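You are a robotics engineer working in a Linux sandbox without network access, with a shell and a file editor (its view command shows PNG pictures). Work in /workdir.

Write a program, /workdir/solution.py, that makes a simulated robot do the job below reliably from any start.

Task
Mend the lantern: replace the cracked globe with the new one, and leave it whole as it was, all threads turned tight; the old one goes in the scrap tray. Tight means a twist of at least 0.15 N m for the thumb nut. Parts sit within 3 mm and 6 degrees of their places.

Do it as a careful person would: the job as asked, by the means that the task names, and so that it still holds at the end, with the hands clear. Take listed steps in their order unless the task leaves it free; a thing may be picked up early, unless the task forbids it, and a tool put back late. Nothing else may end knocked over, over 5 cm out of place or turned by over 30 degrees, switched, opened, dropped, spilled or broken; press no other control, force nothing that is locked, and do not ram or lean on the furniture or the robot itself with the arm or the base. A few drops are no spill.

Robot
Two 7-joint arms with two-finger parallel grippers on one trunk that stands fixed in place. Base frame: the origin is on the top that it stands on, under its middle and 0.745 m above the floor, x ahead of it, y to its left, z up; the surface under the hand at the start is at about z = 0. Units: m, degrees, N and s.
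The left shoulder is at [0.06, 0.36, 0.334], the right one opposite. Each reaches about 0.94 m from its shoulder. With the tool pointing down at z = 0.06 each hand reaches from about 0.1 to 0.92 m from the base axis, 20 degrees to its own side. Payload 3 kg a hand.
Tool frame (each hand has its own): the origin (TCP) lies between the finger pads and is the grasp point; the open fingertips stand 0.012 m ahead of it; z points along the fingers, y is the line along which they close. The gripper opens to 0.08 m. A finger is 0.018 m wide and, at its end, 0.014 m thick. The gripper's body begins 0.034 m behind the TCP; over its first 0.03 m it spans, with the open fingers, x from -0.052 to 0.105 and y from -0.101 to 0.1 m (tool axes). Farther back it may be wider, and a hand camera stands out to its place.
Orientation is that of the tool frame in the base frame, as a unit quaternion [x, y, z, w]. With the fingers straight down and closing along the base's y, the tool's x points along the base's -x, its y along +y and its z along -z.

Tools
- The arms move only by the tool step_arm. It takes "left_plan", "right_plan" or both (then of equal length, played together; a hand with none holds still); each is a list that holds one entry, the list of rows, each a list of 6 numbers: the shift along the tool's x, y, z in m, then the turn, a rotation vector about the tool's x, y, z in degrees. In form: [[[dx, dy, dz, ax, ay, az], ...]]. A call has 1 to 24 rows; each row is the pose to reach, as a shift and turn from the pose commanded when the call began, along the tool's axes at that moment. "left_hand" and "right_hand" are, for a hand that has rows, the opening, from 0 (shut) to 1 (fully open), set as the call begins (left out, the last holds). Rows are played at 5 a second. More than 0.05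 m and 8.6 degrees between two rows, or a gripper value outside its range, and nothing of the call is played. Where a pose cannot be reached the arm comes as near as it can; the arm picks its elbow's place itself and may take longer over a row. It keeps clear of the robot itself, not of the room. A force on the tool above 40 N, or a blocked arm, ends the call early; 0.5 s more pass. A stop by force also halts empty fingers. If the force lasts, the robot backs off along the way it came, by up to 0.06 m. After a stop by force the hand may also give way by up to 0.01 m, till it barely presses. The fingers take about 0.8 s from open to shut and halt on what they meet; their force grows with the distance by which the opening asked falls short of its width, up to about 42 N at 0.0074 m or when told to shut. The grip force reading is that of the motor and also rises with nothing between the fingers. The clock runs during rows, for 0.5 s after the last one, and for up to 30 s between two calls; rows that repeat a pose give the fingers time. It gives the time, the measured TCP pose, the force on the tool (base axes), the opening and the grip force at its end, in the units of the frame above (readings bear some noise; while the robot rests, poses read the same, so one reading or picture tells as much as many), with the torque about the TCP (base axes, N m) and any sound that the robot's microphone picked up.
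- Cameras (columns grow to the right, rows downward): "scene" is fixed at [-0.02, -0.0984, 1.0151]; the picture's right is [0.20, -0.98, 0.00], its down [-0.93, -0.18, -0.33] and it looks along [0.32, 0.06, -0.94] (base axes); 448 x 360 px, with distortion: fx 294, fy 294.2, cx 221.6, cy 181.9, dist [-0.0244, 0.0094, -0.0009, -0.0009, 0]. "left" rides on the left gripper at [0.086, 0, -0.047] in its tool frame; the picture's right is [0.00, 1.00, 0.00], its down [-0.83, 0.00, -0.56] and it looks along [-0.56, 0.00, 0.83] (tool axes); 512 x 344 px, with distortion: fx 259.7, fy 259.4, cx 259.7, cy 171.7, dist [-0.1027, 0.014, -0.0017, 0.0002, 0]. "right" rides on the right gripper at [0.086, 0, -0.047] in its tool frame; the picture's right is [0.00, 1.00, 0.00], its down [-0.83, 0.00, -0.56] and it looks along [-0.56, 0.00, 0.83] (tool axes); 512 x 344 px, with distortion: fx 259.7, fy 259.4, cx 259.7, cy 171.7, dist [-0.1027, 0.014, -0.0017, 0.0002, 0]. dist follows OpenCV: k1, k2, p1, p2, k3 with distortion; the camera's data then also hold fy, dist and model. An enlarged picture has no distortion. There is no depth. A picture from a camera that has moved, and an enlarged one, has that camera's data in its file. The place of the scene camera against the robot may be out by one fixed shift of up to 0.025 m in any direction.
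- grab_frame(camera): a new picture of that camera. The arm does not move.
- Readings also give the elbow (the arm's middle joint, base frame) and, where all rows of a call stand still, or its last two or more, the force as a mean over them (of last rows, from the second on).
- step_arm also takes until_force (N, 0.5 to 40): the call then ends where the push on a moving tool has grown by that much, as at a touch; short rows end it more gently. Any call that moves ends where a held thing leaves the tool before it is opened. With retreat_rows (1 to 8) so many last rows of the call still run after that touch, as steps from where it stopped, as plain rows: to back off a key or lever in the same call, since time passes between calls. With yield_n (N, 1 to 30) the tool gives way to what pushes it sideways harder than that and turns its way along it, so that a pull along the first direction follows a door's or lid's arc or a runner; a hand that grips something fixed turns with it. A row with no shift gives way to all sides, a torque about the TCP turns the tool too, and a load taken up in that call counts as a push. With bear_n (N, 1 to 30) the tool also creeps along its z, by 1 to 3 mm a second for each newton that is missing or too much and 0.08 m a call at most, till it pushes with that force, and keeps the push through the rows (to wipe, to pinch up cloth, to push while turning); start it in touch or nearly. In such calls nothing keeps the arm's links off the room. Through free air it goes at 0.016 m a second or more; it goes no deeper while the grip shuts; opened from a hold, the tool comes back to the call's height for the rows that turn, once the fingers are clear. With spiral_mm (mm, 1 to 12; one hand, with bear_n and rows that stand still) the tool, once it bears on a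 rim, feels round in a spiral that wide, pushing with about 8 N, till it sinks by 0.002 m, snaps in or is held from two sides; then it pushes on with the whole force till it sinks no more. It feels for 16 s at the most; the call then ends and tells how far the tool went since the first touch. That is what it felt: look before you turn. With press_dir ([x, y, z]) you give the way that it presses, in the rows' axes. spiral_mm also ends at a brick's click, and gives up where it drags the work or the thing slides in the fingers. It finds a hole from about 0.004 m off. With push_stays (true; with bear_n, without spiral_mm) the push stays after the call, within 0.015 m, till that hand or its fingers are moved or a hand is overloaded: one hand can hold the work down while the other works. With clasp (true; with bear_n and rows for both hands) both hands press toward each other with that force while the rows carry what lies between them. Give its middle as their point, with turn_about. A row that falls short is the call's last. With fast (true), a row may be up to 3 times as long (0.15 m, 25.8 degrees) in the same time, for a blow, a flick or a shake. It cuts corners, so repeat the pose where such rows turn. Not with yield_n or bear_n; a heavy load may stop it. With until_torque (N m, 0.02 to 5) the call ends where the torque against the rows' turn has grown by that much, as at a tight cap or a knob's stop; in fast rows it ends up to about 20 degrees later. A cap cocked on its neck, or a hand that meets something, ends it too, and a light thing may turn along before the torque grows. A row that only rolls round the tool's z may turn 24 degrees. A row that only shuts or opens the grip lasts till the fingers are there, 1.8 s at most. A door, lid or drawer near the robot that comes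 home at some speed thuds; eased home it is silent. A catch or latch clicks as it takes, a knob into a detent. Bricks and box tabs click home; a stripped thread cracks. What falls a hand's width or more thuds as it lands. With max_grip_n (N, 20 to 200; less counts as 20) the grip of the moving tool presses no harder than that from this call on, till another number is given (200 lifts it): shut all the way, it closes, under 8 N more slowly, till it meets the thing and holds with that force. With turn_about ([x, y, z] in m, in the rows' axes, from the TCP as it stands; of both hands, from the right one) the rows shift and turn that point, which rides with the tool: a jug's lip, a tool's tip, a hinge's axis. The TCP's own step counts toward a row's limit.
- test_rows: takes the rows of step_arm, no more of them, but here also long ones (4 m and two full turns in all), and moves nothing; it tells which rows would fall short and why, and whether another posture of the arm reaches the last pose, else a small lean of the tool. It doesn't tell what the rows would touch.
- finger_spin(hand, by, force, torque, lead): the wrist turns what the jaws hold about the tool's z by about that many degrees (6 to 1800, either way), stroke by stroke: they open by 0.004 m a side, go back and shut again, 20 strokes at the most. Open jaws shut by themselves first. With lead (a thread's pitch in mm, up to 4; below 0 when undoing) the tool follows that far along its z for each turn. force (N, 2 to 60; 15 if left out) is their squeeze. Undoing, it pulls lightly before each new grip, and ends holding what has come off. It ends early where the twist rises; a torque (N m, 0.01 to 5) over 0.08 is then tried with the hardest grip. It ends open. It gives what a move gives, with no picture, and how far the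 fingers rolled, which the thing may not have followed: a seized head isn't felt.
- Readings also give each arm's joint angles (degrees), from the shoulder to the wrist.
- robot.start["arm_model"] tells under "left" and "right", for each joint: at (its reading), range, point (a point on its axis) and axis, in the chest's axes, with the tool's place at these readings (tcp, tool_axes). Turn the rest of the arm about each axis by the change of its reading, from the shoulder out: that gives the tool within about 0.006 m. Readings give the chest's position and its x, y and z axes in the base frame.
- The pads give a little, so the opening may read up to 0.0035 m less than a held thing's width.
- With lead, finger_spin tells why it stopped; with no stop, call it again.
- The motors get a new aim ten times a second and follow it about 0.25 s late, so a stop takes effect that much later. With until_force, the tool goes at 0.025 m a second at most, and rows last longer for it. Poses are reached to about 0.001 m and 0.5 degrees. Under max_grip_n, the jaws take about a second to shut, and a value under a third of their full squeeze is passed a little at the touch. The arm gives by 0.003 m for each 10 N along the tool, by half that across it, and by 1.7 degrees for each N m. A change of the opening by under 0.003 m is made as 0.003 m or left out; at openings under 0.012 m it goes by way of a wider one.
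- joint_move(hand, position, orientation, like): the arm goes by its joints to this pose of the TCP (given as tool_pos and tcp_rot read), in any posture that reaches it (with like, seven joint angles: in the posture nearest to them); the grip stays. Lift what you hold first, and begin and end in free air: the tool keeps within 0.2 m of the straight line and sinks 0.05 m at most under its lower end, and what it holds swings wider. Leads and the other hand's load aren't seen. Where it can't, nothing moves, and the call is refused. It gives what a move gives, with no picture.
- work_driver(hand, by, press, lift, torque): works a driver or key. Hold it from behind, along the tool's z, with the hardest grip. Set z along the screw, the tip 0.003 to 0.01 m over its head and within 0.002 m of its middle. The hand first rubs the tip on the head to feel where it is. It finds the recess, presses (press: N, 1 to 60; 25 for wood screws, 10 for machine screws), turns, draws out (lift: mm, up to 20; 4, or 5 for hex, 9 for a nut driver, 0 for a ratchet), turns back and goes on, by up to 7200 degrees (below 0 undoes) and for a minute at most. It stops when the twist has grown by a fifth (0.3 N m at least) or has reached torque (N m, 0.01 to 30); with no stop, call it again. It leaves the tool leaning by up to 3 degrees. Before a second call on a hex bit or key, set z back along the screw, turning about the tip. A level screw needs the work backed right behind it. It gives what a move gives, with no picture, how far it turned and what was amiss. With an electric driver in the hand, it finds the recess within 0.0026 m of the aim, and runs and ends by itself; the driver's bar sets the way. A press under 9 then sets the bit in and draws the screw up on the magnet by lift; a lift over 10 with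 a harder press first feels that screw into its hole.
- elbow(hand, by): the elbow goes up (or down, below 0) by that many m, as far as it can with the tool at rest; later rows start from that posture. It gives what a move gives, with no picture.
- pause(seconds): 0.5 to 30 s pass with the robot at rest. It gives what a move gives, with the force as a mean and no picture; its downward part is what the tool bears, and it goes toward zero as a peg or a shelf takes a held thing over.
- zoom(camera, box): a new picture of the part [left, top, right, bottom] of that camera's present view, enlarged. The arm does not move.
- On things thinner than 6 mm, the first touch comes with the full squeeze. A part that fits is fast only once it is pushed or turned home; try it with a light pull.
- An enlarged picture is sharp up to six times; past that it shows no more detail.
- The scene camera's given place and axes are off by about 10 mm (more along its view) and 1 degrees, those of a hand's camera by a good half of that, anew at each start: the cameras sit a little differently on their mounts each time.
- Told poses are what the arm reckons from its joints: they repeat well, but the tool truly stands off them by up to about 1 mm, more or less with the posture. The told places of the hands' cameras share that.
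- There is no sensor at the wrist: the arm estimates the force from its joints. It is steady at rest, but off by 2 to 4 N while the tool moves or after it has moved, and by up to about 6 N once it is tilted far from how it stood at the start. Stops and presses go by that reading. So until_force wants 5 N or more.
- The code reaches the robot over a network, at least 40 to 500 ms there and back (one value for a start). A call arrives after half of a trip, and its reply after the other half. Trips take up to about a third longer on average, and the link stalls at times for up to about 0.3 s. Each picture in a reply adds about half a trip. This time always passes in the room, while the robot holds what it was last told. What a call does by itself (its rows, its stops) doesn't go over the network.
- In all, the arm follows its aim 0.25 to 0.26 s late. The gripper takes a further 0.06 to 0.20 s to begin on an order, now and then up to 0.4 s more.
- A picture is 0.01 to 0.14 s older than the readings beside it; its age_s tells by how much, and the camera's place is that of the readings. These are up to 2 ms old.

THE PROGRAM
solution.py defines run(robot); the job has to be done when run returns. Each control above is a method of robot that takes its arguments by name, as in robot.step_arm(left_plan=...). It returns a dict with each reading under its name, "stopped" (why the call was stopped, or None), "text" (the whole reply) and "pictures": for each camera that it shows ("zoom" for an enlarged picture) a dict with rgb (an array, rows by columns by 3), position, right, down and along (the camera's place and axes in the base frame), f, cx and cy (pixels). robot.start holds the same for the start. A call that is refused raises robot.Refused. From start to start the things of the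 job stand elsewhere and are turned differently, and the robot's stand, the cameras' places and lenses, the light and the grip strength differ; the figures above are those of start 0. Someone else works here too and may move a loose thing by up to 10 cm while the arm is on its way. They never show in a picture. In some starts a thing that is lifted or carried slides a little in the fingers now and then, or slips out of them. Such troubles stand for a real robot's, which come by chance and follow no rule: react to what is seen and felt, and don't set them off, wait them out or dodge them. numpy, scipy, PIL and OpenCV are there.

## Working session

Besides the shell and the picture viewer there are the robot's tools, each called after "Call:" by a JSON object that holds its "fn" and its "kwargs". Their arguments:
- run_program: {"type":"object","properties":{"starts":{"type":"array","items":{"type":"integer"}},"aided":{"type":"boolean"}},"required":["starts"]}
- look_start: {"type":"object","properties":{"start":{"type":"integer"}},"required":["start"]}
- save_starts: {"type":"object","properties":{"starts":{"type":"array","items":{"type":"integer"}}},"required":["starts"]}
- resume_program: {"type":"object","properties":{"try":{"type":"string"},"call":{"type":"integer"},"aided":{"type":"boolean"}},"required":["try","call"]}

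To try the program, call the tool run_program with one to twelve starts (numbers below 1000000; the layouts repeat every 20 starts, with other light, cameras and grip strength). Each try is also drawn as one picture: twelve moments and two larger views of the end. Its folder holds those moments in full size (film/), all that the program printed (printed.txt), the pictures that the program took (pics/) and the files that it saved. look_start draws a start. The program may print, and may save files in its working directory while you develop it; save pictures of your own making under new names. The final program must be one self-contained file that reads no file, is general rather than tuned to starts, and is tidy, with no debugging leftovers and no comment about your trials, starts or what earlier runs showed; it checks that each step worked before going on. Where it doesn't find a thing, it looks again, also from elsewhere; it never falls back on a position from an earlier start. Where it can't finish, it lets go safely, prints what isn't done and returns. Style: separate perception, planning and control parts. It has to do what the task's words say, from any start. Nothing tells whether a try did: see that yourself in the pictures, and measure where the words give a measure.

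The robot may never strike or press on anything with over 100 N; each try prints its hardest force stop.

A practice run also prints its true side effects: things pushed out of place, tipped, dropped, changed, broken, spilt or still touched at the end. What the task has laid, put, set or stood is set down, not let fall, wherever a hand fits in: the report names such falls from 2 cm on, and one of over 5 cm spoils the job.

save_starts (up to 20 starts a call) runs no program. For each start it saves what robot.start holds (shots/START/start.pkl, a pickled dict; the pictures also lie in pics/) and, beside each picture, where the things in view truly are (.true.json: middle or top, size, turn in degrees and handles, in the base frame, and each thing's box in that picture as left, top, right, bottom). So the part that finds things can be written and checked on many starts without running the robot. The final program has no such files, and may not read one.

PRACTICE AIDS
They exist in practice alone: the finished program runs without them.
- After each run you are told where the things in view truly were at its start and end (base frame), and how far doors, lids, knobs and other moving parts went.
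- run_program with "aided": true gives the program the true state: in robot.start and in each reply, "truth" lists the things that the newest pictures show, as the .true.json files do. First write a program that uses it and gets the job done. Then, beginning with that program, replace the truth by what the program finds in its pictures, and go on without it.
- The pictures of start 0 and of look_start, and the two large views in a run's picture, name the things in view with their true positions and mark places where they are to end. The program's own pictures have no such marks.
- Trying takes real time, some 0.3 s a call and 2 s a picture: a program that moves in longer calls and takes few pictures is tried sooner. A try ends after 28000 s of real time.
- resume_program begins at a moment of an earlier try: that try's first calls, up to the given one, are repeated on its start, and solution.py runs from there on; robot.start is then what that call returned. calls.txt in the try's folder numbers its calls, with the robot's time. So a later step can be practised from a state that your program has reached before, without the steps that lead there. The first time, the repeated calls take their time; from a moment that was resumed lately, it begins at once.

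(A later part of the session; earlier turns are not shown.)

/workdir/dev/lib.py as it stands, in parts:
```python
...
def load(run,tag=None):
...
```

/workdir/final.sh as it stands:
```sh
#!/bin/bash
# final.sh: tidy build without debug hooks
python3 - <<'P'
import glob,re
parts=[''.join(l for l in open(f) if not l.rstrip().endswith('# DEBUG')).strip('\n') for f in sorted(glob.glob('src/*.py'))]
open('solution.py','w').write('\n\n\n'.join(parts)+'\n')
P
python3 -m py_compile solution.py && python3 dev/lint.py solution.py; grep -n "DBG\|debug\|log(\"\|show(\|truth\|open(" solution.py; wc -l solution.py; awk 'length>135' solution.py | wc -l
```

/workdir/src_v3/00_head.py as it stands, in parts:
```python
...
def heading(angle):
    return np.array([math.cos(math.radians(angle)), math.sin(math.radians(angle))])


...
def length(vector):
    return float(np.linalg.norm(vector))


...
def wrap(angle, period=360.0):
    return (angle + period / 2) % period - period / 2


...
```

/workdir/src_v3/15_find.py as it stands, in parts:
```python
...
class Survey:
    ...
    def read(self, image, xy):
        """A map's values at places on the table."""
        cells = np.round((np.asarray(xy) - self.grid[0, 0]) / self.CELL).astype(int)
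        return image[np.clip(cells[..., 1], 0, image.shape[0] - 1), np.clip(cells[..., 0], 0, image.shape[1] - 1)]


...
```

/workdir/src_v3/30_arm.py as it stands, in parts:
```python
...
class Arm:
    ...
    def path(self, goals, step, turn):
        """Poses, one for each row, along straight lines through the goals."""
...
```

```bash
cd /workdir; ./final.sh | tail -3; cat dev/tr.sh; grep -n -B12 -A8 "TROUBLE the left" runs/038_start204/log.txt | cut -c1-230; grep -n -B8 -A14 "TROUBLE the hood" runs/038_start200/log.txt | cut -c1-260
```

```text
attr? self CELL 575
1712 solution.py
4
#!/bin/bash
# tr.sh RUN [before] [after] [pattern]: log round each trouble
grep -v '^nut\|  stroke\|  firm\|  along\|as much as was asked' runs/$1/log.txt | sed 's/ t0//g; s/lan base/L/; s/thub nut/N/g; s/lan hood/H/; s/newglobe/G/; s/craglobe/C/; s/, / /g; s/left hand would fall short//; s/right hand would fall short//' | grep -B${2:-5} -A${3:-5} "${4:-TROUBLE}" | cut -c1-215
193-  #105 [692] held hood sup 0.78 [493.9 191.6  40.6] yaw 30.1 tilt 0.1 in hand [ 0.8  0.1 -3. ] pitch -0.3 gap 0.0211
194-down hood True -0.4 [1.3 0.4 2.5]
195-  #106 [695] hood sup 0.85 [494.2 191.5  40.8] yaw 30.3 tilt 0.0 
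196-STEP 4 put the cracked globe in the scrap tray 696.6 real 868
197-   truth lan base [0.202, -0.2, 0.071] -49.0 t0 | newglobe [0.258, 0.1, 0.042] 72.0 t0 | lan hood [0.494, 0.192, 0.021] 30.0 t0 | thub nut [0.462, 0.32, 0.007] 11.0 t0 | thub nut [0.381, 0.272, 0.007] -84.0 t0 | craglobe [0.20
198-  #107 [702] lantern sup 0.78 [ 201.4 -199.2   -0.1] yaw -49.1 tilt 0.2 
199-  #108 [710] cracked globe sup 0.74 [ 202.5 -199.6  127. ] yaw -49.1 tilt 0.1 
200-pull cracked globe [ 3.1 -1.3 -1.7] 0.0562
201-pull cracked globe [ 2.8 -0.9 -1.1] 0.0562
202-  #109 [734] held cracked globe sup 0.86 [ 300.4 -404.1  237.4] yaw -120.0 tilt 0.0 in hand [  0.5   0.1 -11.2] pitch 0.1 gap 0.0562
203-spot [ 0.3009 -0.407 ] -120.0 1.0
204-  ~[735.2] l [ 0.3002 -0.4045  0.2264] yaw -120 err [-0.4  2.8  0.2] F [3.3, -0.2, 1.2] Tz -0.11 gap 0.0562 q7 -47.2 left hand out of reach, approached as far as the arm can {'left hand out of reach, approached as far as the a
205:TROUBLE the left arm was stopped: left hand out of reach, approached as far as the arm can 735.2 
206-   truth lan base [0.202, -0.2, 0.071] -49.0 t0 | newglobe [0.258, 0.1, 0.042] 72.0 t0 | lan hood [0.494, 0.192, 0.021] 30.0 t0 | thub nut [0.462, 0.32, 0.007] 11.0 t0 | thub nut [0.381, 0.272, 0.007] -84.0 t0 | craglobe [0.3,
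207-  ~[737.7] l [ 0.3069 -0.3852  0.2522] yaw 15 err [ -53.1 -135.2 -197.8] F [0.8, 1.1, -0.3] Tz -0.08 gap 0.0562 q7 -33.2 left hand out of reach, approached as far as the arm can {'left hand out of reach, approached as far as t
208:TROUBLE the left arm was stopped: left hand out of reach, approached as far as the arm can 737.7 
209-   truth lan base [0.202, -0.2, 0.071] -49.0 t0 | newglobe [0.258, 0.1, 0.042] 72.0 t0 | lan hood [0.494, 0.192, 0.021] 30.0 t0 | thub nut [0.462, 0.32, 0.007] 11.0 t0 | thub nut [0.381, 0.272, 0.007] -84.0 t0 | craglobe [0.30
210-  #113 [755] held cracked globe sup 0.91 [ 317.8 -382.8  236.5] yaw -120.5 tilt 0.5 in hand [  1.    0.2 -11.5] pitch 0.4 gap 0.0562
211-spot [ 0.3185 -0.3831] -120.0 0.9995086193084717
212-  ~[775.8] l [ 0.3177 -0.3844  0.0681] yaw -120 err [ 0.  -1.   5.6] F [1.8, 1.4, 1.5] Tz -0.12 gap 0.0562 q7 -49.5 stopped in row 21 (left hand): the force on the tool changed by as much as was asked; the commanded pose now l
213-  #114 [776] held cracked globe sup 0.90 [ 318.2 -384.    79.5] yaw -120.3 tilt 0.6 in hand [  0.6   0.2 -11.3] pitch 0.3 gap 0.0562
214-down cracked globe True 0.5 [1.8 1.4 1.5]
215-  #115 [779] cracked globe sup 0.89 [ 317.6 -383.6   78.8] yaw -120.3 tilt 0.0 
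216-STEP 5 put in the new globe 780.2 real 948
244-  #131 [879] held new globe sup 0.73 [ 151.3 -100.2  127.1] yaw 155.1 tilt 0.4 in hand [  0.5  -0.1 -10.2] pitch -0.1 gap 0.0559
245-down new globe True -0.0 [-1.4  1.   1.4]
246-  #132 [882] new globe sup 0.86 [ 150.3 -100.5  127.3] yaw 35.0 tilt 0.1 
247-STEP 6 put on the hood 882.3 real 1054
248-   truth lan base [0.151, -0.101, 0.071] -145.0 t0 | newglobe [0.15, -0.101, 0.09] -81.0 t0 | lan hood [0.558, 0.192, 0.021] -150.0 t0 | thub nut [0.366, 0.111, 0.011] 143.0 t0 | thub nut [0.397, 0.192, 0.011] 91.0 t0 | craglobe [0.312, -0.313, 0.042] -120
249-  #133 [886] hood sup 0.67 [558.6 191.9  40.3] yaw 30.4 tilt 0.1 
250-grip hood [0.5586 0.1919] (np.float64(-59.56101991141094), 0.0)
251-  #134 [902] hood sup 0.20 [563.1 189.   45.4] yaw 33.0 tilt 0.0 
252:TROUBLE the hood is not where it just was 902.4 
253-   truth lan base [0.151, -0.101, 0.071] -145.0 t0 | newglobe [0.15, -0.101, 0.09] -81.0 t0 | lan hood [0.524, 0.103, 0.021] -149.0 t0 | thub nut [0.366, 0.111, 0.011] 143.0 t0 | thub nut [0.397, 0.192, 0.011] 91.0 t0 | craglobe [0.312, -0.313, 0.042] -120
254-  #135 [908] hood sup 0.31 [559.6 176.2  43.6] yaw 96.2 tilt 0.0 
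255-   scores [0.86 0.72 0.52 0.3 ]
256-   over the stand [  0.523    0.0913   0.2    -60.       0.    ] 0.004
257-   over the stand [  0.523    0.0913   0.2    -60.       0.    ] 0.004
258-  #139 [923] hood sup 0.75 [524.5 102.8  40.2] yaw 30.8 tilt 0.0 
259-  #140 [926] hood sup 0.74 [524.6 102.6  40.3] yaw 30.9 tilt 0.1 
260-grip hood [0.5246 0.1026] (np.float64(-59.13464047408749), -15.0)
261-  #141 [942] hood sup 0.83 [524.3 102.8  40.6] yaw 30.7 tilt 0.1 
262-pull hood [0.  0.3 0.7] 0.0209
263-pull hood [-0.9  0.  -0.9] 0.0209
264-  #142 [959] held hood sup 0.83 [557.8 287.4 204.4] yaw 30.3 tilt 0.1 in hand [-0.4 -0.1 -0.2] pitch -15.2 gap 0.0209
265-spot [0.558 0.288] -60.0 1.0
266-  ~[979.2] l [0.558  0.2885 0.0402] yaw -60 err [ 0.  -0.1  4.5] F [1.4, 0.8, 0.3] Tz -0.1 gap 0.0209 q7 -82.0 stopped in row 21 (left hand): the force on the tool changed by as much as was asked; the commanded pose now l 
```

```bash
cd /workdir; cat dev/tw.py; for s in 219 204 200; do echo == $s; python3 dev/tw.py 038_start$s | cut -c1-250; done
```

```text
# tw.py RUN...: table of the tightening steps
import sys,re
W=lambda a:(a+180)%360-180
for run in sys.argv[1:]:
    print('==',run); L=open(f'runs/{run}/log.txt').read().split('\n'); sup=''; row=[]
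    for i,l in enumerate(L):
        if l.startswith(('steps','TIGHTEN','TROUBLE')): print(l[:260])
        if ' hood sup' in l: sup=l.split('sup ')[1][:4]
        if l.startswith(('      firm','twist')) and 'truth' in L[i+1]:
            t=re.findall(r'\] (\S+) t(\d+)',L[i+1]); b=float(t[0][0]); rel=[int(W(float(x[0])-b)) for x in t[1:]]
            w=l.split()
            if w[0]=='firm': row.append(f"{rel}t{t[0][1]} T{w[1]} y{w[3]} s{sup}")
            else: print('  ',' | '.join(row[-5:])); print('  ',L[[k for k in range(i) if L[k].startswith('release')][-1]],'|',l[:24],'lantern',b,rel,'n',len(row)); row=[]
== 219
== 038_start219
TROUBLE the thumb nut does not come off 260.2 
TROUBLE the thumb nut does not come off 600.0 
   [67, 66]t0 T-0.08 y0 s0.80 | [61, 66]t0 T-0.04 y0 s0.80 | [55, 66]t0 T-0.03 y0 s0.80 | [49, 66]t0 T-0.05 y0 s0.80 | [43, 66]t0 T-0.05 y0 s0.80
   release idle 0.1 | twist False 0.0124999999 lantern -75.0 [43, 66] n 10
   [8, 66]t0 T0.01 y0 s0.80 | [2, 66]t0 T0.03 y0 s0.80 | [-4, 66]t0 T0.19 y0 s0.80 | [-8, 66]t0 T0.21 y0 s0.80 | [-12, 66]t0 T0.25 y0 s0.80
   release idle 0.05 | twist False 0.23 0.00028 lantern -75.0 [-13, 66] n 10
   [-17, 66]t0 T0.41 y0 s0.80 | [-20, 66]t0 T0.41 y0 s0.80
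   release idle 0.1 | twist False 0.4100000000 lantern -75.0 [-20, 66] n 2
   [-20, 31]t0 T-0.07 y0 s0.80 | [-20, 25]t0 T-0.06 y0 s0.80 | [-20, 19]t0 T-0.07 y0 s0.80 | [-20, 14]t0 T0.04 y0 s0.80 | [-20, 8]t0 T0.03 y0 s0.80
   release idle 0.1 | twist False 0.0574999999 lantern -75.0 [-20, 8] n 10
   [-20, -25]t0 T0.05 y0 s0.80 | [-20, -31]t0 T0.01 y0 s0.80 | [-20, -36]t0 T0.02 y0 s0.80 | [-20, -42]t0 T0.1 y0 s0.80 | [-20, -48]t0 T0.07 y0 s0.80
   release idle 0.07 | twist False 0.085 0.0004 lantern -75.0 [-20, -48] n 10
   [-20, -83]t0 T0.01 y0 s0.80 | [-20, -88]t0 T-0.03 y0 s0.80 | [-20, -94]t0 T0.03 y0 s0.80 | [-20, -100]t0 T0.07 y0 s0.80 | [-20, -106]t0 T0.1 y0 s0.80
   release idle 0.07 | twist False 0.15 0.00038 lantern -75.0 [-20, -106] n 10
   [-20, -123]t0 T0.13 y0 s0.80 | [-20, -128]t0 T0.11 y0 s0.80 | [-20, -132]t0 T0.17 y0 s0.80 | [-20, -137]t0 T0.29 y0 s0.80 | [-20, -137]t0 T0.16 y0 s0.80
   release idle 0.09 | twist True 0.23000000000 lantern -80.0 [-20, -138] n 7
== 204
== 038_start204
TROUBLE the thumb nut does not come off 228.4 
TROUBLE the thumb nut does not come off 542.2 
TROUBLE the left arm was stopped: left hand out of reach, approached as far as the arm can 735.2 
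TROUBLE the left arm was stopped: left hand out of reach, approached as far as the arm can 737.7 
   [138, -21]t0 T0.04 y0 s0.80 | [132, -21]t0 T-0.02 y0 s0.80 | [126, -21]t0 T0.0 y0 s0.80 | [120, -21]t0 T0.04 y0 s0.80 | [114, -21]t0 T0.06 y0 s0.80
   release idle -0.08 | twist False 0.0549999999 lantern -53.0 [114, -21] n 10
   [77, -22]t0 T0.1 y0 s0.80 | [71, -22]t0 T0.06 y0 s0.80 | [65, -22]t0 T0.06 y0 s0.80 | [59, -22]t0 T0.16 y0 s0.80 | [53, -22]t0 T0.24 y0 s0.80
   release idle -0.1 | twist False 0.2 0.000327 lantern -53.0 [53, -22] n 10
   [52, -21]t0 T0.14 y0 s0.80 | [52, -21]t0 T0.02 y0 s0.80 | [52, -22]t0 T0.17 y0 s0.80 | [52, -21]t1 T0.11 y0 s0.80 | [52, -21]t2 T0.16 y0 s0.80
   release idle -0.14 | twist True 0.2 0.0001900 lantern -64.0 [52, -22] n 6
   [52, -30]t0 T0.13 y0 s0.80 | [52, -34]t0 T0.26 y0 s0.80 | [52, -38]t0 T0.26 y0 s0.80 | [52, -43]t0 T0.26 y0 s0.80 | [52, -45]t0 T0.24 y0 s0.80
   release idle -0.15 | twist True 0.26 0.000280 lantern -68.0 [52, -45] n 6
== 200
== 038_start200
TROUBLE the thumb nut does not come off 238.0 
TROUBLE the thumb nut does not come off 537.1 
TROUBLE the hood is not where it just was 902.4 
   [91, -60]t0 T0.13 y0 s0.78 | [91, -66]t0 T0.21 y0 s0.78 | [91, -72]t0 T0.13 y0 s0.78 | [91, -78]t0 T0.05 y0 s0.78 | [91, -83]t0 T0.09 y0 s0.78
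   release idle -0.26 | twist False 0.19 0.00042 lantern -148.0 [91, -83] n 10
   [91, -119]t0 T0.1 y0 s0.78 | [91, -124]t0 T0.1 y0 s0.78 | [91, -130]t0 T0.12 y0 s0.78 | [91, -136]t0 T0.12 y0 s0.78 | [91, -142]t0 T-0.03 y0 s0.78
   release idle -0.24 | twist False 0.19 0.00038 lantern -148.0 [91, -142] n 10
   [91, -177]t0 T-0.22 y0 s0.78 | [91, 177]t0 T-0.13 y0 s0.78 | [91, 172]t0 T-0.14 y0 s0.78 | [91, 166]t0 T-0.1 y0 s0.78 | [91, 159]t0 T0.02 y0 s0.78
   release idle -0.09 | twist False 0.19 0.00030 lantern -148.0 [91, 159] n 10
   [92, 146]t0 T0.08 y0 s0.78 | [92, 141]t0 T0.18 y0 s0.78 | [92, 137]t0 T0.28 y0 s0.78 | [91, 133]t0 T0.26 y0 s0.78 | [91, 133]t1 T0.28 y0 s0.78
   release idle -0.3 | twist True 0.27 0.000286 lantern -156.0 [92, 134] n 7
   [56, 133]t0 T-0.12 y0 s0.78 | [50, 133]t0 T-0.08 y0 s0.78 | [44, 133]t0 T0.02 y0 s0.78 | [38, 133]t0 T-0.0 y0 s0.78 | [32, 133]t0 T-0.08 y0 s0.78
   release idle -0.15 | twist False 0.0450000000 lantern -156.0 [32, 133] n 10
   [-4, 133]t0 T0.14 y0 s0.78 | [-10, 133]t0 T0.1 y0 s0.78 | [-16, 133]t0 T0.08 y0 s0.78 | [-22, 133]t0 T-0.04 y0 s0.78 | [-28, 133]t0 T0.0 y0 s0.78
   release idle -0.23 | twist False 0.1875 0.000 lantern -156.0 [-28, 133] n 10
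   [-64, 133]t0 T0.05 y0 s0.78 | [-70, 133]t0 T0.01 y0 s0.78 | [-76, 133]t0 T0.06 y0 s0.78 | [-82, 133]t0 T0.17 y0 s0.78 | [-88, 133]t0 T0.17 y0 s0.78
   release idle -0.15 | twist False 0.1875 0.000 lantern -156.0 [-88, 133] n 10
   [-124, 133]t0 T0.12 y0 s0.78 | [-130, 133]t0 T0.05 y0 s0.78 | [-135, 133]t0 T0.19 y0 s0.78 | [-141, 133]t0 T0.23 y0 s0.78 | [-143, 133]t0 T0.28 y0 s0.78
   release idle -0.2 | twist False 0.2574999999 lantern -156.0 [-143, 133] n 10
   [-144, 133]t0 T0.2 y0 s0.78 | [-147, 133]t0 T0.31 y0 s0.78 | [-151, 133]t0 T0.29 y0 s0.78 | [-151, 133]t0 T0.21 y0 s0.78
   release idle -0.13 | twist True 0.30000000000 lantern -162.0 [-151, 133] n 4
```

```bash
cd /workdir; awk '/^STEP 9/,/^STEP 11/' runs/038_start204/log.txt | sed 's/lan base/L/; s/thub nut/N/g; s/, / /g' | awk 'NR>28' | cut -c1-170 | sed -n 1,100p
```

```text
      firm 0.04 turned 0 [-2.   2.   8.7] [ 0.1734 -0.1606  0.1519] 0.0238
   truth L [0.202 -0.199 0.071] -53.0 t0 | N [0.173 -0.16 0.139] 67.0 t0 | N [0.231 -0.237 0.139] -74.0 t0
      along 0.7 0.3 0.2
      firm 0.06 turned 0 [-1.6  3.4  7.5] [ 0.1734 -0.1606  0.1519] 0.0238
   truth L [0.202 -0.199 0.071] -53.0 t0 | N [0.173 -0.16 0.139] 61.0 t0 | N [0.231 -0.237 0.139] -74.0 t0
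      along 0.74 0.1 0.3
release idle -0.08
  #211 [1420] lantern sup 0.85 [ 202.2 -198.4   -0.3] yaw -53.0 tilt 0.2 
twist False 0.05499999999999999 0.00037410603000758737
   truth L [0.202 -0.199 0.071] -53.0 t0 | N [0.173 -0.16 0.139] 61.0 t0 | N [0.231 -0.237 0.139] -74.0 t0
nut 1 0.95 [ 0.1734 -0.1603  0.1462] rise 0.24 0.33 tool [-0.1 -0.4  5.3] yaw -23 [ 1.  -0.3  0.2] 1432.7
      firm -0.08 turned 0 [0.3 5.3 9. ] [ 0.1734 -0.1599  0.1515] 0.0238
   truth L [0.202 -0.198 0.071] -53.0 t0 | N [0.173 -0.16 0.139] 55.0 t0 | N [0.231 -0.237 0.139] -75.0 t0
      along 0.65 0.4 0.4
      firm 0.02 turned 0 [0.3 3.2 9.4] [ 0.1733 -0.1599  0.1515] 0.0238
   truth L [0.202 -0.198 0.071] -53.0 t0 | N [0.173 -0.16 0.139] 48.0 t0 | N [0.231 -0.237 0.139] -75.0 t0
      along 0.64 0.6 0.2
      firm 0.08 turned 0 [0.5 4.6 7.8] [ 0.1734 -0.1599  0.1515] 0.0238
   truth L [0.202 -0.198 0.071] -53.0 t0 | N [0.173 -0.16 0.139] 42.0 t0 | N [0.231 -0.237 0.139] -75.0 t0
      along 0.68 0.1 0.4
      firm 0.06 turned 0 [0.8 3.3 7.8] [ 0.1734 -0.1599  0.1514] 0.0238
   truth L [0.202 -0.198 0.071] -53.0 t0 | N [0.173 -0.16 0.139] 36.0 t0 | N [0.231 -0.237 0.139] -75.0 t0
      along 0.67 0.2 0.4
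      firm 0.1 turned 0 [0.4 4.7 9.6] [ 0.1734 -0.16    0.1513] 0.0238
   truth L [0.202 -0.198 0.071] -53.0 t0 | N [0.173 -0.16 0.139] 30.0 t0 | N [0.231 -0.237 0.139] -75.0 t0
      along 0.69 0.4 0.2
      firm 0.1 turned 0 [-0.1  3.3  8.6] [ 0.1735 -0.16    0.1513] 0.0238
   truth L [0.202 -0.198 0.071] -53.0 t0 | N [0.173 -0.16 0.139] 24.0 t0 | N [0.231 -0.237 0.139] -75.0 t0
      along 0.69 0.6 0.1
      firm 0.06 turned 0 [3.  2.1 5.5] [ 0.1734 -0.16    0.1513] 0.0238
   truth L [0.202 -0.198 0.071] -53.0 t0 | N [0.173 -0.16 0.139] 18.0 t0 | N [0.231 -0.237 0.139] -75.0 t0
      along 0.71 0.1 0.4
      firm 0.06 turned 0 [0.9 2.  6.5] [ 0.1735 -0.16    0.1513] 0.0238
   truth L [0.202 -0.198 0.071] -53.0 t0 | N [0.173 -0.16 0.139] 12.0 t0 | N [0.231 -0.237 0.139] -75.0 t0
      along 0.71 0.1 0.5
      firm 0.16 turned 0 [3.  4.1 8.1] [ 0.1735 -0.16    0.1513] 0.0238
   truth L [0.202 -0.198 0.071] -53.0 t0 | N [0.173 -0.16 0.139] 6.0 t0 | N [0.231 -0.237 0.139] -75.0 t0
      along 0.72 0.4 0.4
      firm 0.24 turned 0 [-0.7  3.4  7.4] [ 0.1735 -0.16    0.1513] 0.0238
   truth L [0.202 -0.198 0.071] -53.0 t0 | N [0.173 -0.16 0.139] 0.0 t0 | N [0.231 -0.237 0.139] -75.0 t0
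      along 0.7 0.3 0.3
release idle -0.1
  #223 [1455] lantern sup 0.87 [ 202.2 -197.9   -0.1] yaw -53.5 tilt 0.2 
twist False 0.2 0.00032751348583307877
   truth L [0.202 -0.198 0.071] -53.0 t0 | N [0.173 -0.16 0.139] 0.0 t0 | N [0.231 -0.237 0.139] -75.0 t0
nut 1 0.95 [ 0.1734 -0.1598  0.1459] rise -0.07 0.19 tool [-0.5 -0.4  5.7] yaw -24 [1.9 0.2 2.4] 1466.5
      firm 0.24 turned 0 [0.7 4.3 6.9] [ 0.1734 -0.1603  0.1513] 0.0242
   truth L [0.202 -0.198 0.071] -53.0 t0 | N [0.173 -0.16 0.139] -1.0 t0 | N [0.231 -0.237 0.139] -74.0 t0
      along 0.62 -0.2 0.3
      firm 0.14 turned 0 [0.9 3.9 7.7] [ 0.1736 -0.1604  0.151 ] 0.0238
   truth L [0.202 -0.198 0.071] -53.0 t0 | N [0.173 -0.16 0.139] -1.0 t0 | N [0.231 -0.237 0.139] -74.0 t0
      along 0.64 0.1 0.2
      firm 0.02 turned 0 [1.7 2.7 4.7] [ 0.1736 -0.1604  0.1507] 0.0238
   truth L [0.202 -0.198 0.071] -53.0 t0 | N [0.173 -0.16 0.139] -1.0 t0 | N [0.231 -0.237 0.139] -74.0 t0
      along 0.69 -0.4 0.5
      firm 0.17 turned 0 [ 3.4 -0.6  5.9] [ 0.1738 -0.1606  0.1506] 0.0234
   truth L [0.202 -0.199 0.071] -53.0 t0 | N [0.173 -0.16 0.139] -1.0 t0 | N [0.23 -0.237 0.139] -75.0 t0
      along 0.69 -0.1 0.4
      firm 0.11 turned 0 [ 5.4 -2.1  4.2] [ 0.1744 -0.1609  0.1506] 0.0234
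   truth L [0.199 -0.203 0.071] -59.0 t1 | N [0.174 -0.16 0.139] -7.0 t1 | N [0.223 -0.243 0.141] -80.0 t1
      along 0.52 2.8 0.4
      firm 0.16 turned 0 [ 4.7 -0.6  3.6] [ 0.1746 -0.1606  0.1505] 0.0234
   truth L [0.196 -0.206 0.072] -65.0 t2 | N [0.174 -0.16 0.139] -13.0 t2 | N [0.215 -0.247 0.142] -86.0 t2
      along 0.47 3.5 0.4
release idle -0.14
  #231 [1486] lantern sup 0.86 [ 197.4 -207.2   -0.2] yaw -64.6 tilt 0.1 
twist True 0.2 0.0001900909947069738
   truth L [0.197 -0.207 0.071] -64.0 t0 | N [0.177 -0.164 0.139] -12.0 t0 | N [0.218 -0.251 0.139] -86.0 t0
STEP 10 tighten the first nut 1486.1 real 1877
   truth L [0.197 -0.207 0.071] -64.0 t0 | newglobe [0.198 -0.207 0.09] -82.0 t0 | lan hood [0.198 -0.207 0.143] -64.0 t0 | N [0.177 -0.164 0.139] -12.0 t0 | N [0.218 -0.
  #232 [1490] lantern sup 0.73 [ 197.9 -207.4   -0.5] yaw -64.5 tilt 0.0 
nut 0 0.97 [ 0.2185 -0.2505  0.146 ] rise 0.18 0.28 tool [ 0.6 -0.   5.3] yaw -35 [1.3 1.6 0.5] 1501.0
      firm 0.06 turned 0 [ 2.9 -2.1  4.4] [ 0.2188 -0.2509  0.1512] 0.0238
   truth L [0.198 -0.207 0.071] -64.0 t0 | N [0.177 -0.164 0.139] -12.0 t0 | N [0.218 -0.251 0.139] -90.0 t0
      along 0.62 0.5 0.5
      firm 0.13 turned 0 [ 3.  -3.8  5.3] [ 0.2186 -0.2507  0.1512] 0.0238
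   truth L [0.198 -0.207 0.071] -64.0 t0 | N [0.177 -0.164 0.139] -12.0 t0 | N [0.218 -0.251 0.139] -94.0 t0
      along 0.5 -0.2 0.4
      firm 0.26 turned 0 [ 1.7 -0.7  4.1] [ 0.2185 -0.2505  0.1512] 0.0234
   truth L [0.198 -0.207 0.071] -64.0 t0 | N [0.177 -0.164 0.139] -12.0 t0 | N [0.218 -0.251 0.139] -98.0 t0
      along 0.59 0.3 0.2
      firm 0.26 turned 0 [ 1.4 -0.5  7.2] [ 0.2182 -0.2506  0.1512] 0.0234
   truth L [0.198 -0.207 0.071] -64.0 t0 | N [0.177 -0.164 0.139] -12.0 t0 | N [0.218 -0.251 0.139] -102.0 t0
      along 0.55 0.5 0.1
      firm 0.26 turned 0 [-0.3 -0.3  6.4] [ 0.2181 -0.2504  0.1511] 0.0234
   truth L [0.198 -0.207 0.071] -64.0 t0 | N [0.177 -0.164 0.139] -12.0 t0 | N [0.218 -0.251 0.139] -107.0 t0
      along 0.57 0.5 0.3
      firm 0.24 turned 0 [-3.3 -0.5  5.2] [ 0.2171 -0.2493  0.1513] 0.0234
   truth L [0.199 -0.205 0.071] -68.0 t0 | N [0.182 -0.16 0.139] -16.0 t0 | N [0.217 -0.25 0.139] -113.0 t0
      along 0.53 4.6 0.3
release idle -0.15
  #240 [1516] lantern sup 0.89 [ 199.5 -204.8   -0.3] yaw -68.7 tilt 0.1 
twist True 0.26 0.0002809989287051252
   truth L [0.199 -0.205 0.071] -68.0 t0 | N [0.182 -0.16 0.139] -16.0 t0 | N [0.217 -0.25 0.139] -113.0 t0
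STEP 11 take the hands away 1516.5 real 1932
```

```bash
cd /workdir; cat > dev/t32.py <<'E'
# true turn of each nut from the moment it was set on its stud to the end (mod 360), with the twist that the program read
exec(open('/workdir/dev/lib.py').read())
import re
for run in sorted(os.path.basename(d) for p in sys.argv[1:] for d in glob.glob('runs/'+p)):
    if not os.path.exists(f'runs/{run}/cp_9.pkl'): continue
    vs=load(run); t7=pickle.load(open(f'runs/{run}/cp_7.pkl','rb'))['clock']
    def state(v):
        T=[o for o in v['truth'] or [] if 'centre' in o]; b=[o for o in T if o['name']=='lantern base']
        if not b: return {}
        b=b[0]; out={}
        for o in T:
            d=np.array(o['centre'][:2])-b['centre'][:2]
            if o['name']=='thumb nut' and length(d)<0.052 and 0.135<o['centre'][2]<0.1465:
                out[int(d@heading(b['yaw'])>0)]=(wrap(o['yaw']-b['yaw']),o['centre'][2],b['yaw'])
        return out
    first,last={}, {}
    for v in vs:
        if v['clock']<t7: continue
        for k,s in state(v).items():
            if v['tag']=='nut' and k not in first: first[k]=s
            last[k]=s
    y0=[s for v in vs[:12] for s in state(v).values()][0][2]
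    tw=re.findall(r'about (\S+) N m',open(f'runs/{run}/printed.txt').read())
    print(run,[ (int(wrap(last[k][0]-first[k][0])),first[k][1]) for k in (0,1) if k in first],tw,'lantern',int(wrap(last[0][2]-y0)))
E
python3 dev/t32.py '027_*' '038_*' '025_*' '026_*'
```

```text
Traceback (most recent call last):
  File "/workdir/dev/t32.py", line 22, in <module>
    y0=[s for v in vs[:12] for s in state(v).values()][0][2]
       ~~~~~~~~~~~~~~~~~~~~~~~~~~~~~~~~~~~~~~~~~~~~~~~^^^
IndexError: list index out of range
```

```bash
cd /workdir; sed -i 's/for v in vs\[:12\] for s/for v in vs for s/' dev/t32.py; python3 dev/t32.py '027_*' '038_*' '025_*' '026_*'; python3 - <<'E'
exec(open('/workdir/dev/lib.py').read())
vs=load('038_start204'); 
for v in vs[:8]+vs[150:156]: print(v['n'],v['tag'],[o['name'] for o in v['truth'] or []])
E
```

```text
026_start105 [(-16, 0.145), (-18, 0.145)] ['0.27', '0.34'] lantern -11
027_start113 [(-19, 0.145), (-21, 0.145)] ['0.41', '0.33'] lantern -5
027_start114 [(-15, 0.145), (-18, 0.145)] ['0.21', '0.39'] lantern 0
027_start115 [(-16, 0.145), (-17, 0.145)] ['0.40', '0.31'] lantern -10
027_start116 [(-18, 0.145), (-19, 0.145)] ['0.22', '0.21'] lantern -17
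027_start119 [(-17, 0.145), (-20, 0.145)] ['0.40', '0.33'] lantern -5
027_start120 [(-15, 0.145), (-20, 0.145)] ['0.29', '0.41'] lantern -4
027_start129 [(-21, 0.145), (-21, 0.145)] ['0.31', '0.26'] lantern -16
027_start130 [(-21, 0.145), (-20, 0.145)] ['0.29', '0.23'] lantern -1
027_start131 [(-20, 0.145), (-19, 0.145)] ['0.38', '0.33'] lantern -6
038_start200 [(-17, 0.145), (-18, 0.145)] ['0.27', '0.30'] lantern -17
038_start204 [(-20, 0.145), (-21, 0.145)] ['0.20', '0.26'] lantern -13
038_start219 [(-21, 0.145), (-20, 0.145)] ['0.41', '0.23'] lantern 0
1  ['lantern base', 'new globe', 'lantern hood', 'thumb nut', 'thumb nut', 'cracked globe', 'scrap tray', 'small tier']
2 survey ['lantern base', 'new globe', 'lantern hood', 'thumb nut', 'thumb nut', 'cracked globe', 'scrap tray', 'small tier']
3 survey ['lantern base', 'new globe', 'lantern hood', 'thumb nut', 'thumb nut', 'cracked globe', 'scrap tray', 'small tier']
4 survey ['lantern base', 'new globe', 'lantern hood', 'thumb nut', 'thumb nut', 'cracked globe', 'scrap tray', 'small tier', 'leaflet']
5 find ['lantern base', 'new globe', 'lantern hood', 'thumb nut', 'thumb nut', 'cracked globe', 'scrap tray', 'scrap tray', 'small tier', 'leaflet', 'parts tray']
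6 calibrate ['lantern base', 'new globe', 'lantern hood', 'thumb nut', 'thumb nut', 'cracked globe', 'scrap tray', 'scrap tray', 'leaflet', 'small tier', 'parts tray']
7 calibrate ['lantern base', 'new globe', 'lantern hood', 'thumb nut', 'thumb nut', 'cracked globe', 'scrap tray', 'scrap tray', 'small tier', 'leaflet', 'parts tray']
8 calibrate ['lantern base', 'new globe', 'lantern hood', 'thumb nut', 'thumb nut', 'cracked globe', 'scrap tray', 'scrap tray', 'small tier', 'leaflet', 'parts tray']
151 nut ['lantern base', 'new globe', 'lantern hood', 'thumb nut', 'thumb nut', 'cracked globe', 'scrap tray', 'scrap tray', 'leaflet', 'parts tray', 'small tier']
152 nut ['lantern base', 'new globe', 'lantern hood', 'thumb nut', 'thumb nut', 'cracked globe', 'scrap tray', 'scrap tray', 'leaflet', 'parts tray', 'small tier']
153 nut ['lantern base', 'new globe', 'lantern hood', 'thumb nut', 'thumb nut', 'cracked globe', 'scrap tray', 'scrap tray', 'leaflet', 'parts tray', 'small tier']
154 nut ['lantern base', 'new globe', 'lantern hood', 'thumb nut', 'thumb nut', 'cracked globe', 'scrap tray', 'scrap tray', 'leaflet', 'parts tray', 'small tier']
155 overview ['lantern base', 'new globe', 'lantern hood', 'thumb nut', 'thumb nut', 'cracked globe', 'scrap tray', 'scrap tray', 'leaflet', 'small tier', 'parts tray']
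156 nut ['lantern base', 'new globe', 'lantern hood', 'thumb nut', 'thumb nut', 'cracked globe', 'scrap tray', 'scrap tray', 'leaflet', 'parts tray', 'small tier']
```

```bash
cd /workdir; ./final.sh | tail -4; cp solution.py candidate_039.py; diff proven_028.py solution.py
```

```text
attr? self CELL 561
attr? self CELL 575
1712 solution.py
4
1009a1010
> STILL_FAST = 6.2            # N, a pull that no free part needs, and that is less than the lantern's weight
1138c1139
<         guess = upright(at(xy, 0), lantern.pose.yaw if lantern.pose else 0.0)
---
>         view, (shape, covers), yaw = arm.look(), lantern.model(), lantern.pose.yaw if lantern.pose else 0.0
1140,1141c1141,1143
<         shape, covers = lantern.model()
<         found = sight(arm.look(), shape, guess, 0.03, rise, 90, lean, covers)
---
>         ends_differ = sum(nut in lantern.parts for nut in self.nuts) == 1
>         found = max((sight(view, shape, upright(at(xy, 0), yaw + turn), 0.03, rise, 90, lean, covers)
>                      for turn in (0, 180)[:1 + ends_differ]), key=lambda sighting: sighting.support)
1279c1281
<         for height in (0.003, 0.009):
---
>         for height in (0.006, 0.009):
1281c1283
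<             if (before - arm.force)[2] > (4.5 if kind is NUT else 6.0):
---
>             if (before - arm.force)[2] > STILL_FAST:
1461c1463
<     def stroke(self, nut, top, turn, shift=np.zeros(3), speed=23.0):
---
>     def stroke(self, nut, top, turn, shift):
1465c1467
<         arm.go(arm.goal(arm.aim + shift + UP * THREAD_PITCH * turn / 360, arm.yaw + turn), turn=speed, wait=3, opening=0.0)
---
>         arm.go(arm.goal(arm.aim + shift + UP * THREAD_PITCH * turn / 360, arm.yaw + turn), turn=23, wait=3, opening=0.0)
1495a1498,1503
>     def turn_in(self, nut):
>         """One stroke down the thread. A nut that has come back on its stud may lock if it is undone at once."""
>         self.straddle(nut, self.face_nut(nut) + 30)
>         self.stroke(nut, self.see_nut(nut, 0.004), -60, -0.0007 * UP)
>         self.arm.grip(SPIN_OPENING)
> 
1497a1506,1507
>             if nut.rise > THREAD_LENGTH - THREAD_PITCH:
>                 self.turn_in(nut)
```

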